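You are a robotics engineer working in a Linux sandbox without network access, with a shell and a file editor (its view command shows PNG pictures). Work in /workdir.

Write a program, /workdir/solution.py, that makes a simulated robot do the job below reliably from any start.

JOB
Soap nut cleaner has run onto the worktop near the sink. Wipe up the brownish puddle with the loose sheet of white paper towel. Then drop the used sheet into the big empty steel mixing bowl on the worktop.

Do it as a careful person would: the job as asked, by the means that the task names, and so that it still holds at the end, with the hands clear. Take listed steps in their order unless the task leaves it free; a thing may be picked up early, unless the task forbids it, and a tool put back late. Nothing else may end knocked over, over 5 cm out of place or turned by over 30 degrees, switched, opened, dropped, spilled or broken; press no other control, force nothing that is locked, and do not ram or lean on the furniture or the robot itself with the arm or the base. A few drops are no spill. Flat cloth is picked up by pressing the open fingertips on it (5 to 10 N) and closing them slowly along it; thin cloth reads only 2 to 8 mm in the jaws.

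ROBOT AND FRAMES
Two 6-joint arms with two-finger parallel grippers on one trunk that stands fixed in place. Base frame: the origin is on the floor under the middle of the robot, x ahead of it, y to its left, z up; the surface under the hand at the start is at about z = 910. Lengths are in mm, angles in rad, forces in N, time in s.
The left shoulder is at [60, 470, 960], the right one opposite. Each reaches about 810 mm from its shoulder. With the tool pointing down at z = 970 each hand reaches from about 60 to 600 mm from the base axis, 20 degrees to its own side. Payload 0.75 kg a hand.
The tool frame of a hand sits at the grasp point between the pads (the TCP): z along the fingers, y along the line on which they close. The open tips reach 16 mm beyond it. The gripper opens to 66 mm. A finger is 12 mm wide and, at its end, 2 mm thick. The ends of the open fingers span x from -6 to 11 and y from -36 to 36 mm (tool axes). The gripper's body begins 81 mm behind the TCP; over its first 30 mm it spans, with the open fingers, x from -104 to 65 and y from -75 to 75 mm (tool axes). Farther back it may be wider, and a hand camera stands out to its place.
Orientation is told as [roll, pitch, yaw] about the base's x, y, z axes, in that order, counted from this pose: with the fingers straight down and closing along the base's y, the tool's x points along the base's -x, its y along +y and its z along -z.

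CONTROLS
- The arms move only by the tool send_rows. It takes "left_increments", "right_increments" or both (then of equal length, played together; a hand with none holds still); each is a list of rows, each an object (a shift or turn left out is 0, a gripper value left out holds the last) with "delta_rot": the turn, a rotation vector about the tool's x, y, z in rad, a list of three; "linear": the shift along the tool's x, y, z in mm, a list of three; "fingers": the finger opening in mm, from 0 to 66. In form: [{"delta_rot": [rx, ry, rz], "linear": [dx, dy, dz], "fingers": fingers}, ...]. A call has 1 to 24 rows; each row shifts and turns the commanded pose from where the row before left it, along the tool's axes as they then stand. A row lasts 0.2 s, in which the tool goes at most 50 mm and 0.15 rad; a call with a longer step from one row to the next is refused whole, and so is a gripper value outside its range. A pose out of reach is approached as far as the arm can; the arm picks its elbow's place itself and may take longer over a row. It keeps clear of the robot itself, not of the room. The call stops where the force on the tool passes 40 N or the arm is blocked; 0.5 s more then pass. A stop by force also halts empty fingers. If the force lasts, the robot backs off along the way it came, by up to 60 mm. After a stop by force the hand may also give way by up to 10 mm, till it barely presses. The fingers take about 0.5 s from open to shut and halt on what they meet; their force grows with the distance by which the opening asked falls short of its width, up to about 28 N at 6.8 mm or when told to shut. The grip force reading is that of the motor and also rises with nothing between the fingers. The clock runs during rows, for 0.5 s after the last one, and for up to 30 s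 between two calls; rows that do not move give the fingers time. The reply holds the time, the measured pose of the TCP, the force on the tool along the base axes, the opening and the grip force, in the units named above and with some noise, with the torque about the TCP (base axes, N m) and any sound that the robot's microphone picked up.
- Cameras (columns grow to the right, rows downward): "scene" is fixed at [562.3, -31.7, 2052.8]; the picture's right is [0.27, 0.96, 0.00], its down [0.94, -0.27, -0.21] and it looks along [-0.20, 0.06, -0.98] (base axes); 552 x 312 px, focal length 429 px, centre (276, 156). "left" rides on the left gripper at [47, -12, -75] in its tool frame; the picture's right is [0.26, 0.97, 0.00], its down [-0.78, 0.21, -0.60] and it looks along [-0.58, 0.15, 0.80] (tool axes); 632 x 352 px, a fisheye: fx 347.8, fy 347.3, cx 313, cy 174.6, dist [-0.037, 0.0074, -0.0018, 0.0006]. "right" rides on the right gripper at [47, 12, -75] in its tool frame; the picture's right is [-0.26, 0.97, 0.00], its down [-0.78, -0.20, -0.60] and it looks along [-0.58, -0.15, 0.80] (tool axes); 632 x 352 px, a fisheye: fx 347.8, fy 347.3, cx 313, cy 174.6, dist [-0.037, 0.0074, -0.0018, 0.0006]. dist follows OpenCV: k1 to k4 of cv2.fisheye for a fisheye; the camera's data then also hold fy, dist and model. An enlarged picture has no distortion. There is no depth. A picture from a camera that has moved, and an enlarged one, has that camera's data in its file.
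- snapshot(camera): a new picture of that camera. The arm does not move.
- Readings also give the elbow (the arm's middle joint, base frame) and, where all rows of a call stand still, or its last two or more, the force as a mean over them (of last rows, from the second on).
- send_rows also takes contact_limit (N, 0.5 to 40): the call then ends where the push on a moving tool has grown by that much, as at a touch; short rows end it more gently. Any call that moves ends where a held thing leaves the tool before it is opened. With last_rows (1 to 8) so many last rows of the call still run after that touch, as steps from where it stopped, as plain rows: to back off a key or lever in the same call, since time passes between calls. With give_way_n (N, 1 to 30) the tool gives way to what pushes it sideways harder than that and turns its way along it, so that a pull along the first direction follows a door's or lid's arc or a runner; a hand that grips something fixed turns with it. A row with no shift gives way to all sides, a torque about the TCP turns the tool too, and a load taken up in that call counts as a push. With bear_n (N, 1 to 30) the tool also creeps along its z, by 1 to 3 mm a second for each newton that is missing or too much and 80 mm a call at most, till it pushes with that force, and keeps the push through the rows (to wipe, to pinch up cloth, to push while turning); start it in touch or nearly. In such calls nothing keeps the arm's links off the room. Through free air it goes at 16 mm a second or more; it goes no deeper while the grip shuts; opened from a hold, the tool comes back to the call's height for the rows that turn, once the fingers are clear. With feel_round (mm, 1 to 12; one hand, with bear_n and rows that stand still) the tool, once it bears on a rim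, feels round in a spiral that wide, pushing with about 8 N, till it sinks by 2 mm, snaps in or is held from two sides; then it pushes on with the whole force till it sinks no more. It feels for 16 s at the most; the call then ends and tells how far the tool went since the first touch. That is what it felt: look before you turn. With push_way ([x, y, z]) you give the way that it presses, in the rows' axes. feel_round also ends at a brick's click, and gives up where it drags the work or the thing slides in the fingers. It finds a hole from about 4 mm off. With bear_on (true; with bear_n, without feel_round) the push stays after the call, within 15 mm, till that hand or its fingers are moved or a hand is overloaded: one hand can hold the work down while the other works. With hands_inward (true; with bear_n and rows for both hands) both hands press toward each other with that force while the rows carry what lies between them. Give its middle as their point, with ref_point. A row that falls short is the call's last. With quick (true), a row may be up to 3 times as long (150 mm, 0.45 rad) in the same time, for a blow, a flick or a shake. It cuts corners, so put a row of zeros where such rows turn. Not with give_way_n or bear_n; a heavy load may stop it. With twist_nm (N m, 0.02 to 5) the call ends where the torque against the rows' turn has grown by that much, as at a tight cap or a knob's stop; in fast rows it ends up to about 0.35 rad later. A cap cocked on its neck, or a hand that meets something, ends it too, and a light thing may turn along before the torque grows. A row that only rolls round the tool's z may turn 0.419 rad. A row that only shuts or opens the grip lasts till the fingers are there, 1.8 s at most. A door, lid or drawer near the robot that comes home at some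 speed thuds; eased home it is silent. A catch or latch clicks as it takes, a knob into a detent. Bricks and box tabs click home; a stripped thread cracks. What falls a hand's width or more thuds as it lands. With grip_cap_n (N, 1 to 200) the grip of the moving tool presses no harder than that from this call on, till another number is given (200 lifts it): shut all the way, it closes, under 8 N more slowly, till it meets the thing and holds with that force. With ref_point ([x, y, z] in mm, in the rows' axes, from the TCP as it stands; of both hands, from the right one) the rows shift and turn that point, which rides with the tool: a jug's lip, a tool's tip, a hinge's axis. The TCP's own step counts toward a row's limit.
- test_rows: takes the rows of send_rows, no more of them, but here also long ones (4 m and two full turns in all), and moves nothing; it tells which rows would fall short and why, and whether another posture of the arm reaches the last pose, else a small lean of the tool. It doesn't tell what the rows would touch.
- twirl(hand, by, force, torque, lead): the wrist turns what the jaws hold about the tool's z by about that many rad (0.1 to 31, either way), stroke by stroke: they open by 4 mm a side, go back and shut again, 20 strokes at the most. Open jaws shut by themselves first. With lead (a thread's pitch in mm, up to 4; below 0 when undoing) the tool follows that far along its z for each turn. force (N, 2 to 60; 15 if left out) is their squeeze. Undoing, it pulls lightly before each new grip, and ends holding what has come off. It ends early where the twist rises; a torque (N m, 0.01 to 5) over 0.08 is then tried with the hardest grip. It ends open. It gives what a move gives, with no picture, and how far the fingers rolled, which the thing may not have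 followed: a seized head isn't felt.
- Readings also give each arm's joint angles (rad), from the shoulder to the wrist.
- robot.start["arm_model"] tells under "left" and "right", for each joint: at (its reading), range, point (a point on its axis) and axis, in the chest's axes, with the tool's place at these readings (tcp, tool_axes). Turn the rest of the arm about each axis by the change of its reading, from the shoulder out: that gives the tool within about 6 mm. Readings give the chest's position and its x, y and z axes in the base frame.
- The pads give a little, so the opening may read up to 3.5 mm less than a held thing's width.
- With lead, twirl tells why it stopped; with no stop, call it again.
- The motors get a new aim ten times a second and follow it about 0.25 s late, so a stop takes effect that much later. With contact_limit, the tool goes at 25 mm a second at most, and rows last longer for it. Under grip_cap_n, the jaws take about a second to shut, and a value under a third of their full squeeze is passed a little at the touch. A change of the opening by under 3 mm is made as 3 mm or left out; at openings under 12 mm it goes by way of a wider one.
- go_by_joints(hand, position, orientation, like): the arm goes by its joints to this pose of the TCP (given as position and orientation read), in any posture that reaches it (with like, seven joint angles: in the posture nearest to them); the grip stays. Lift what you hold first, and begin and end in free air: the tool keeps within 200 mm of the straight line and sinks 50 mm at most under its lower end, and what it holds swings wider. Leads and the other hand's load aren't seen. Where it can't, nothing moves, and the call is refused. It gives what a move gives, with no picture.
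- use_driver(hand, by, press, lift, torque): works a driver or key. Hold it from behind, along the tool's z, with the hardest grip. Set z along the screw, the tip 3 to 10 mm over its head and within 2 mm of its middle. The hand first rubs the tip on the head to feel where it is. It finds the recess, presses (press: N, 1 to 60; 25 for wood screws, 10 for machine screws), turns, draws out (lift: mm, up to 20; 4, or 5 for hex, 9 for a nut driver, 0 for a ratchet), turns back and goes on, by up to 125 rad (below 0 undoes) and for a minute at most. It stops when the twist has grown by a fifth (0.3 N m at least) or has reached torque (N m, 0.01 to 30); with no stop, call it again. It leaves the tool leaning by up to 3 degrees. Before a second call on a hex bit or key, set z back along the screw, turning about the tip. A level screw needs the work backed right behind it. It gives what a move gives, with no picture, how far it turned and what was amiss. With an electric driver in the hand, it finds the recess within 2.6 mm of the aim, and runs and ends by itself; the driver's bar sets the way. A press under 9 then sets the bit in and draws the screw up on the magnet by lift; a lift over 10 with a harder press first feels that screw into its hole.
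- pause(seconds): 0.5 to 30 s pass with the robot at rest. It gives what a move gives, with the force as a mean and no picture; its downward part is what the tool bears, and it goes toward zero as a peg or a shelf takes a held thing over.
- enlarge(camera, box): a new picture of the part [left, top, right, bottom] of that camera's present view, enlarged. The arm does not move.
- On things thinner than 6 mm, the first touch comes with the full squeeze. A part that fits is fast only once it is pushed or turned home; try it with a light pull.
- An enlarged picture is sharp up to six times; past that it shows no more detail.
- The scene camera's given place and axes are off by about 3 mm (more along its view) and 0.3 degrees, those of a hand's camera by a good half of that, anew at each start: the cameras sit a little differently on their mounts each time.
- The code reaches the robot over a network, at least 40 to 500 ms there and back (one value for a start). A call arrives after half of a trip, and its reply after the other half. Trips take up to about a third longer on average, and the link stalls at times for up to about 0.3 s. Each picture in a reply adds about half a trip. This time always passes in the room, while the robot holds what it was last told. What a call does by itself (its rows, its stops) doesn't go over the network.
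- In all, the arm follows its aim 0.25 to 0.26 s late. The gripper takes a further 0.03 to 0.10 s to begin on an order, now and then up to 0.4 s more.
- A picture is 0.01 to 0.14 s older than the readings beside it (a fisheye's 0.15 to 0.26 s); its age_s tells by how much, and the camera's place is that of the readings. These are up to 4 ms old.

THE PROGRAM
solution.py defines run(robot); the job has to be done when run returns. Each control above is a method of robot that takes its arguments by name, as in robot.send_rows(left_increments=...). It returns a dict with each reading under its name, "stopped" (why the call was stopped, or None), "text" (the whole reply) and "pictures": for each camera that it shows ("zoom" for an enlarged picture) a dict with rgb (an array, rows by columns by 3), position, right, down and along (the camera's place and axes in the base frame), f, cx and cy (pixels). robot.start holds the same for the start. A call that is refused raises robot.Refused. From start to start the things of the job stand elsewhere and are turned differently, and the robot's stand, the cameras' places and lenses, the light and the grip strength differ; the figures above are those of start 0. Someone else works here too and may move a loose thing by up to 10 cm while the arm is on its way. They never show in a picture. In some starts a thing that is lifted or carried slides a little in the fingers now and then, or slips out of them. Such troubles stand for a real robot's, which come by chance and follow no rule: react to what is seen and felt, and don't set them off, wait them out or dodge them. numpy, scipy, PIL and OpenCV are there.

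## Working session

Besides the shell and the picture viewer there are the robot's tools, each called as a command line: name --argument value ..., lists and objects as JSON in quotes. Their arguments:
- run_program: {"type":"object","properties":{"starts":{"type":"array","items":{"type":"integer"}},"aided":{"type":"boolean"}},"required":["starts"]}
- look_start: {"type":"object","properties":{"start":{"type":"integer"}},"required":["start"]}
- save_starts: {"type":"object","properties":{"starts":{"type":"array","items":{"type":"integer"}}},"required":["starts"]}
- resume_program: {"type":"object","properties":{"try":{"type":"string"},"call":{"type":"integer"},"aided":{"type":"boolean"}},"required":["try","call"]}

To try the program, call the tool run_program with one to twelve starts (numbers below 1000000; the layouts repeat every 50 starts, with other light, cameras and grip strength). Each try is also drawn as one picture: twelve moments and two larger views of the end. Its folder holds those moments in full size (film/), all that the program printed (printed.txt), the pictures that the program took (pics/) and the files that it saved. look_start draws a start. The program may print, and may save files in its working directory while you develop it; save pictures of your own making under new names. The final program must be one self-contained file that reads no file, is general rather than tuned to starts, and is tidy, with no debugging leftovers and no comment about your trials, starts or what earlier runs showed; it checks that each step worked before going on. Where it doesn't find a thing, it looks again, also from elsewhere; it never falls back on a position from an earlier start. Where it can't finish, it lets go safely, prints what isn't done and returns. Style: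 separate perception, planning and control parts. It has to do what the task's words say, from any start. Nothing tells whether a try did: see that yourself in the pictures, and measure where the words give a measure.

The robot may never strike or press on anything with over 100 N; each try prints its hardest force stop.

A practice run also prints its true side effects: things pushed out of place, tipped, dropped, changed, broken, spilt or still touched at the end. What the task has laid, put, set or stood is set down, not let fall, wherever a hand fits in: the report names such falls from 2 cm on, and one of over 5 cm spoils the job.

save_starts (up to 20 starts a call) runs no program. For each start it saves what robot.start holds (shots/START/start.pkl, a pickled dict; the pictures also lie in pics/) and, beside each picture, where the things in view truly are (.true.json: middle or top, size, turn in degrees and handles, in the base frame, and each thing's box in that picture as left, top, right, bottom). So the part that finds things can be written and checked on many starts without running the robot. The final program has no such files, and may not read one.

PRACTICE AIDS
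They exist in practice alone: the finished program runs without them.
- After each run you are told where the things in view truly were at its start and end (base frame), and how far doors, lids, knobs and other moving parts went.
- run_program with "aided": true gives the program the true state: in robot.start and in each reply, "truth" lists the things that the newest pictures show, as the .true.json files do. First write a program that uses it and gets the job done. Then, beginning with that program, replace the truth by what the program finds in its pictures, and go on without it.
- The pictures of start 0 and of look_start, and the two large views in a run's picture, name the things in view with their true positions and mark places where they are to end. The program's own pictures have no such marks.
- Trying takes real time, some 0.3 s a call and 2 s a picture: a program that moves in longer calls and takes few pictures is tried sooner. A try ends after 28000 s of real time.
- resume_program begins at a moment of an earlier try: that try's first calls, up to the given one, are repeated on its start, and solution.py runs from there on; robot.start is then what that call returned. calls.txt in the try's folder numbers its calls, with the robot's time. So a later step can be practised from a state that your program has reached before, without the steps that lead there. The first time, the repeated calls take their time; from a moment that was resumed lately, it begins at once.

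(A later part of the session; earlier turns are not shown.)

View /workdir/view/a.png

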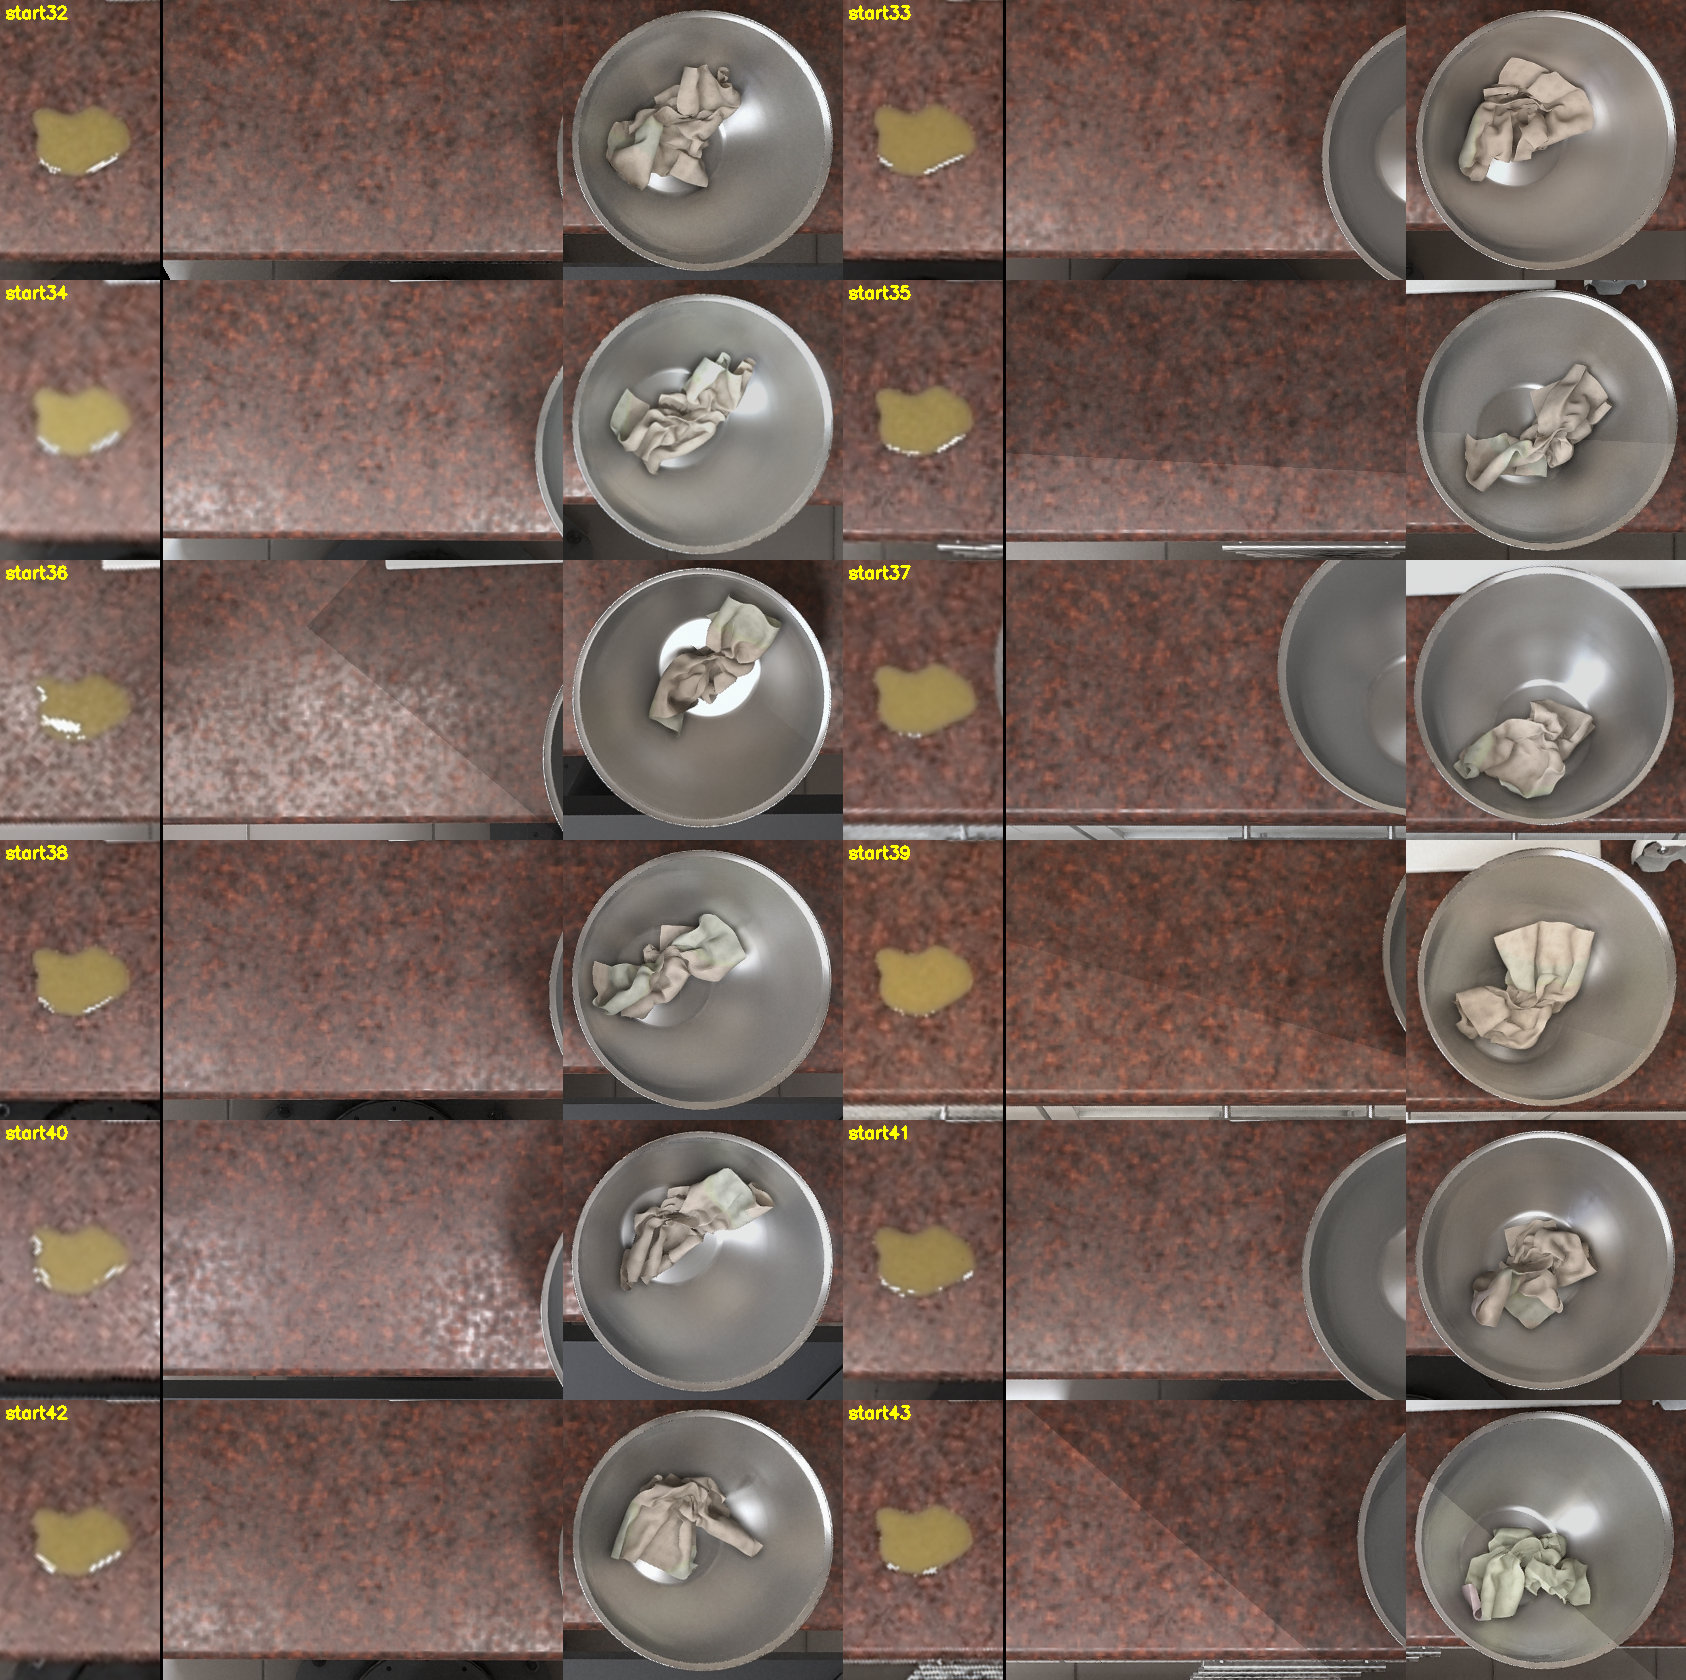

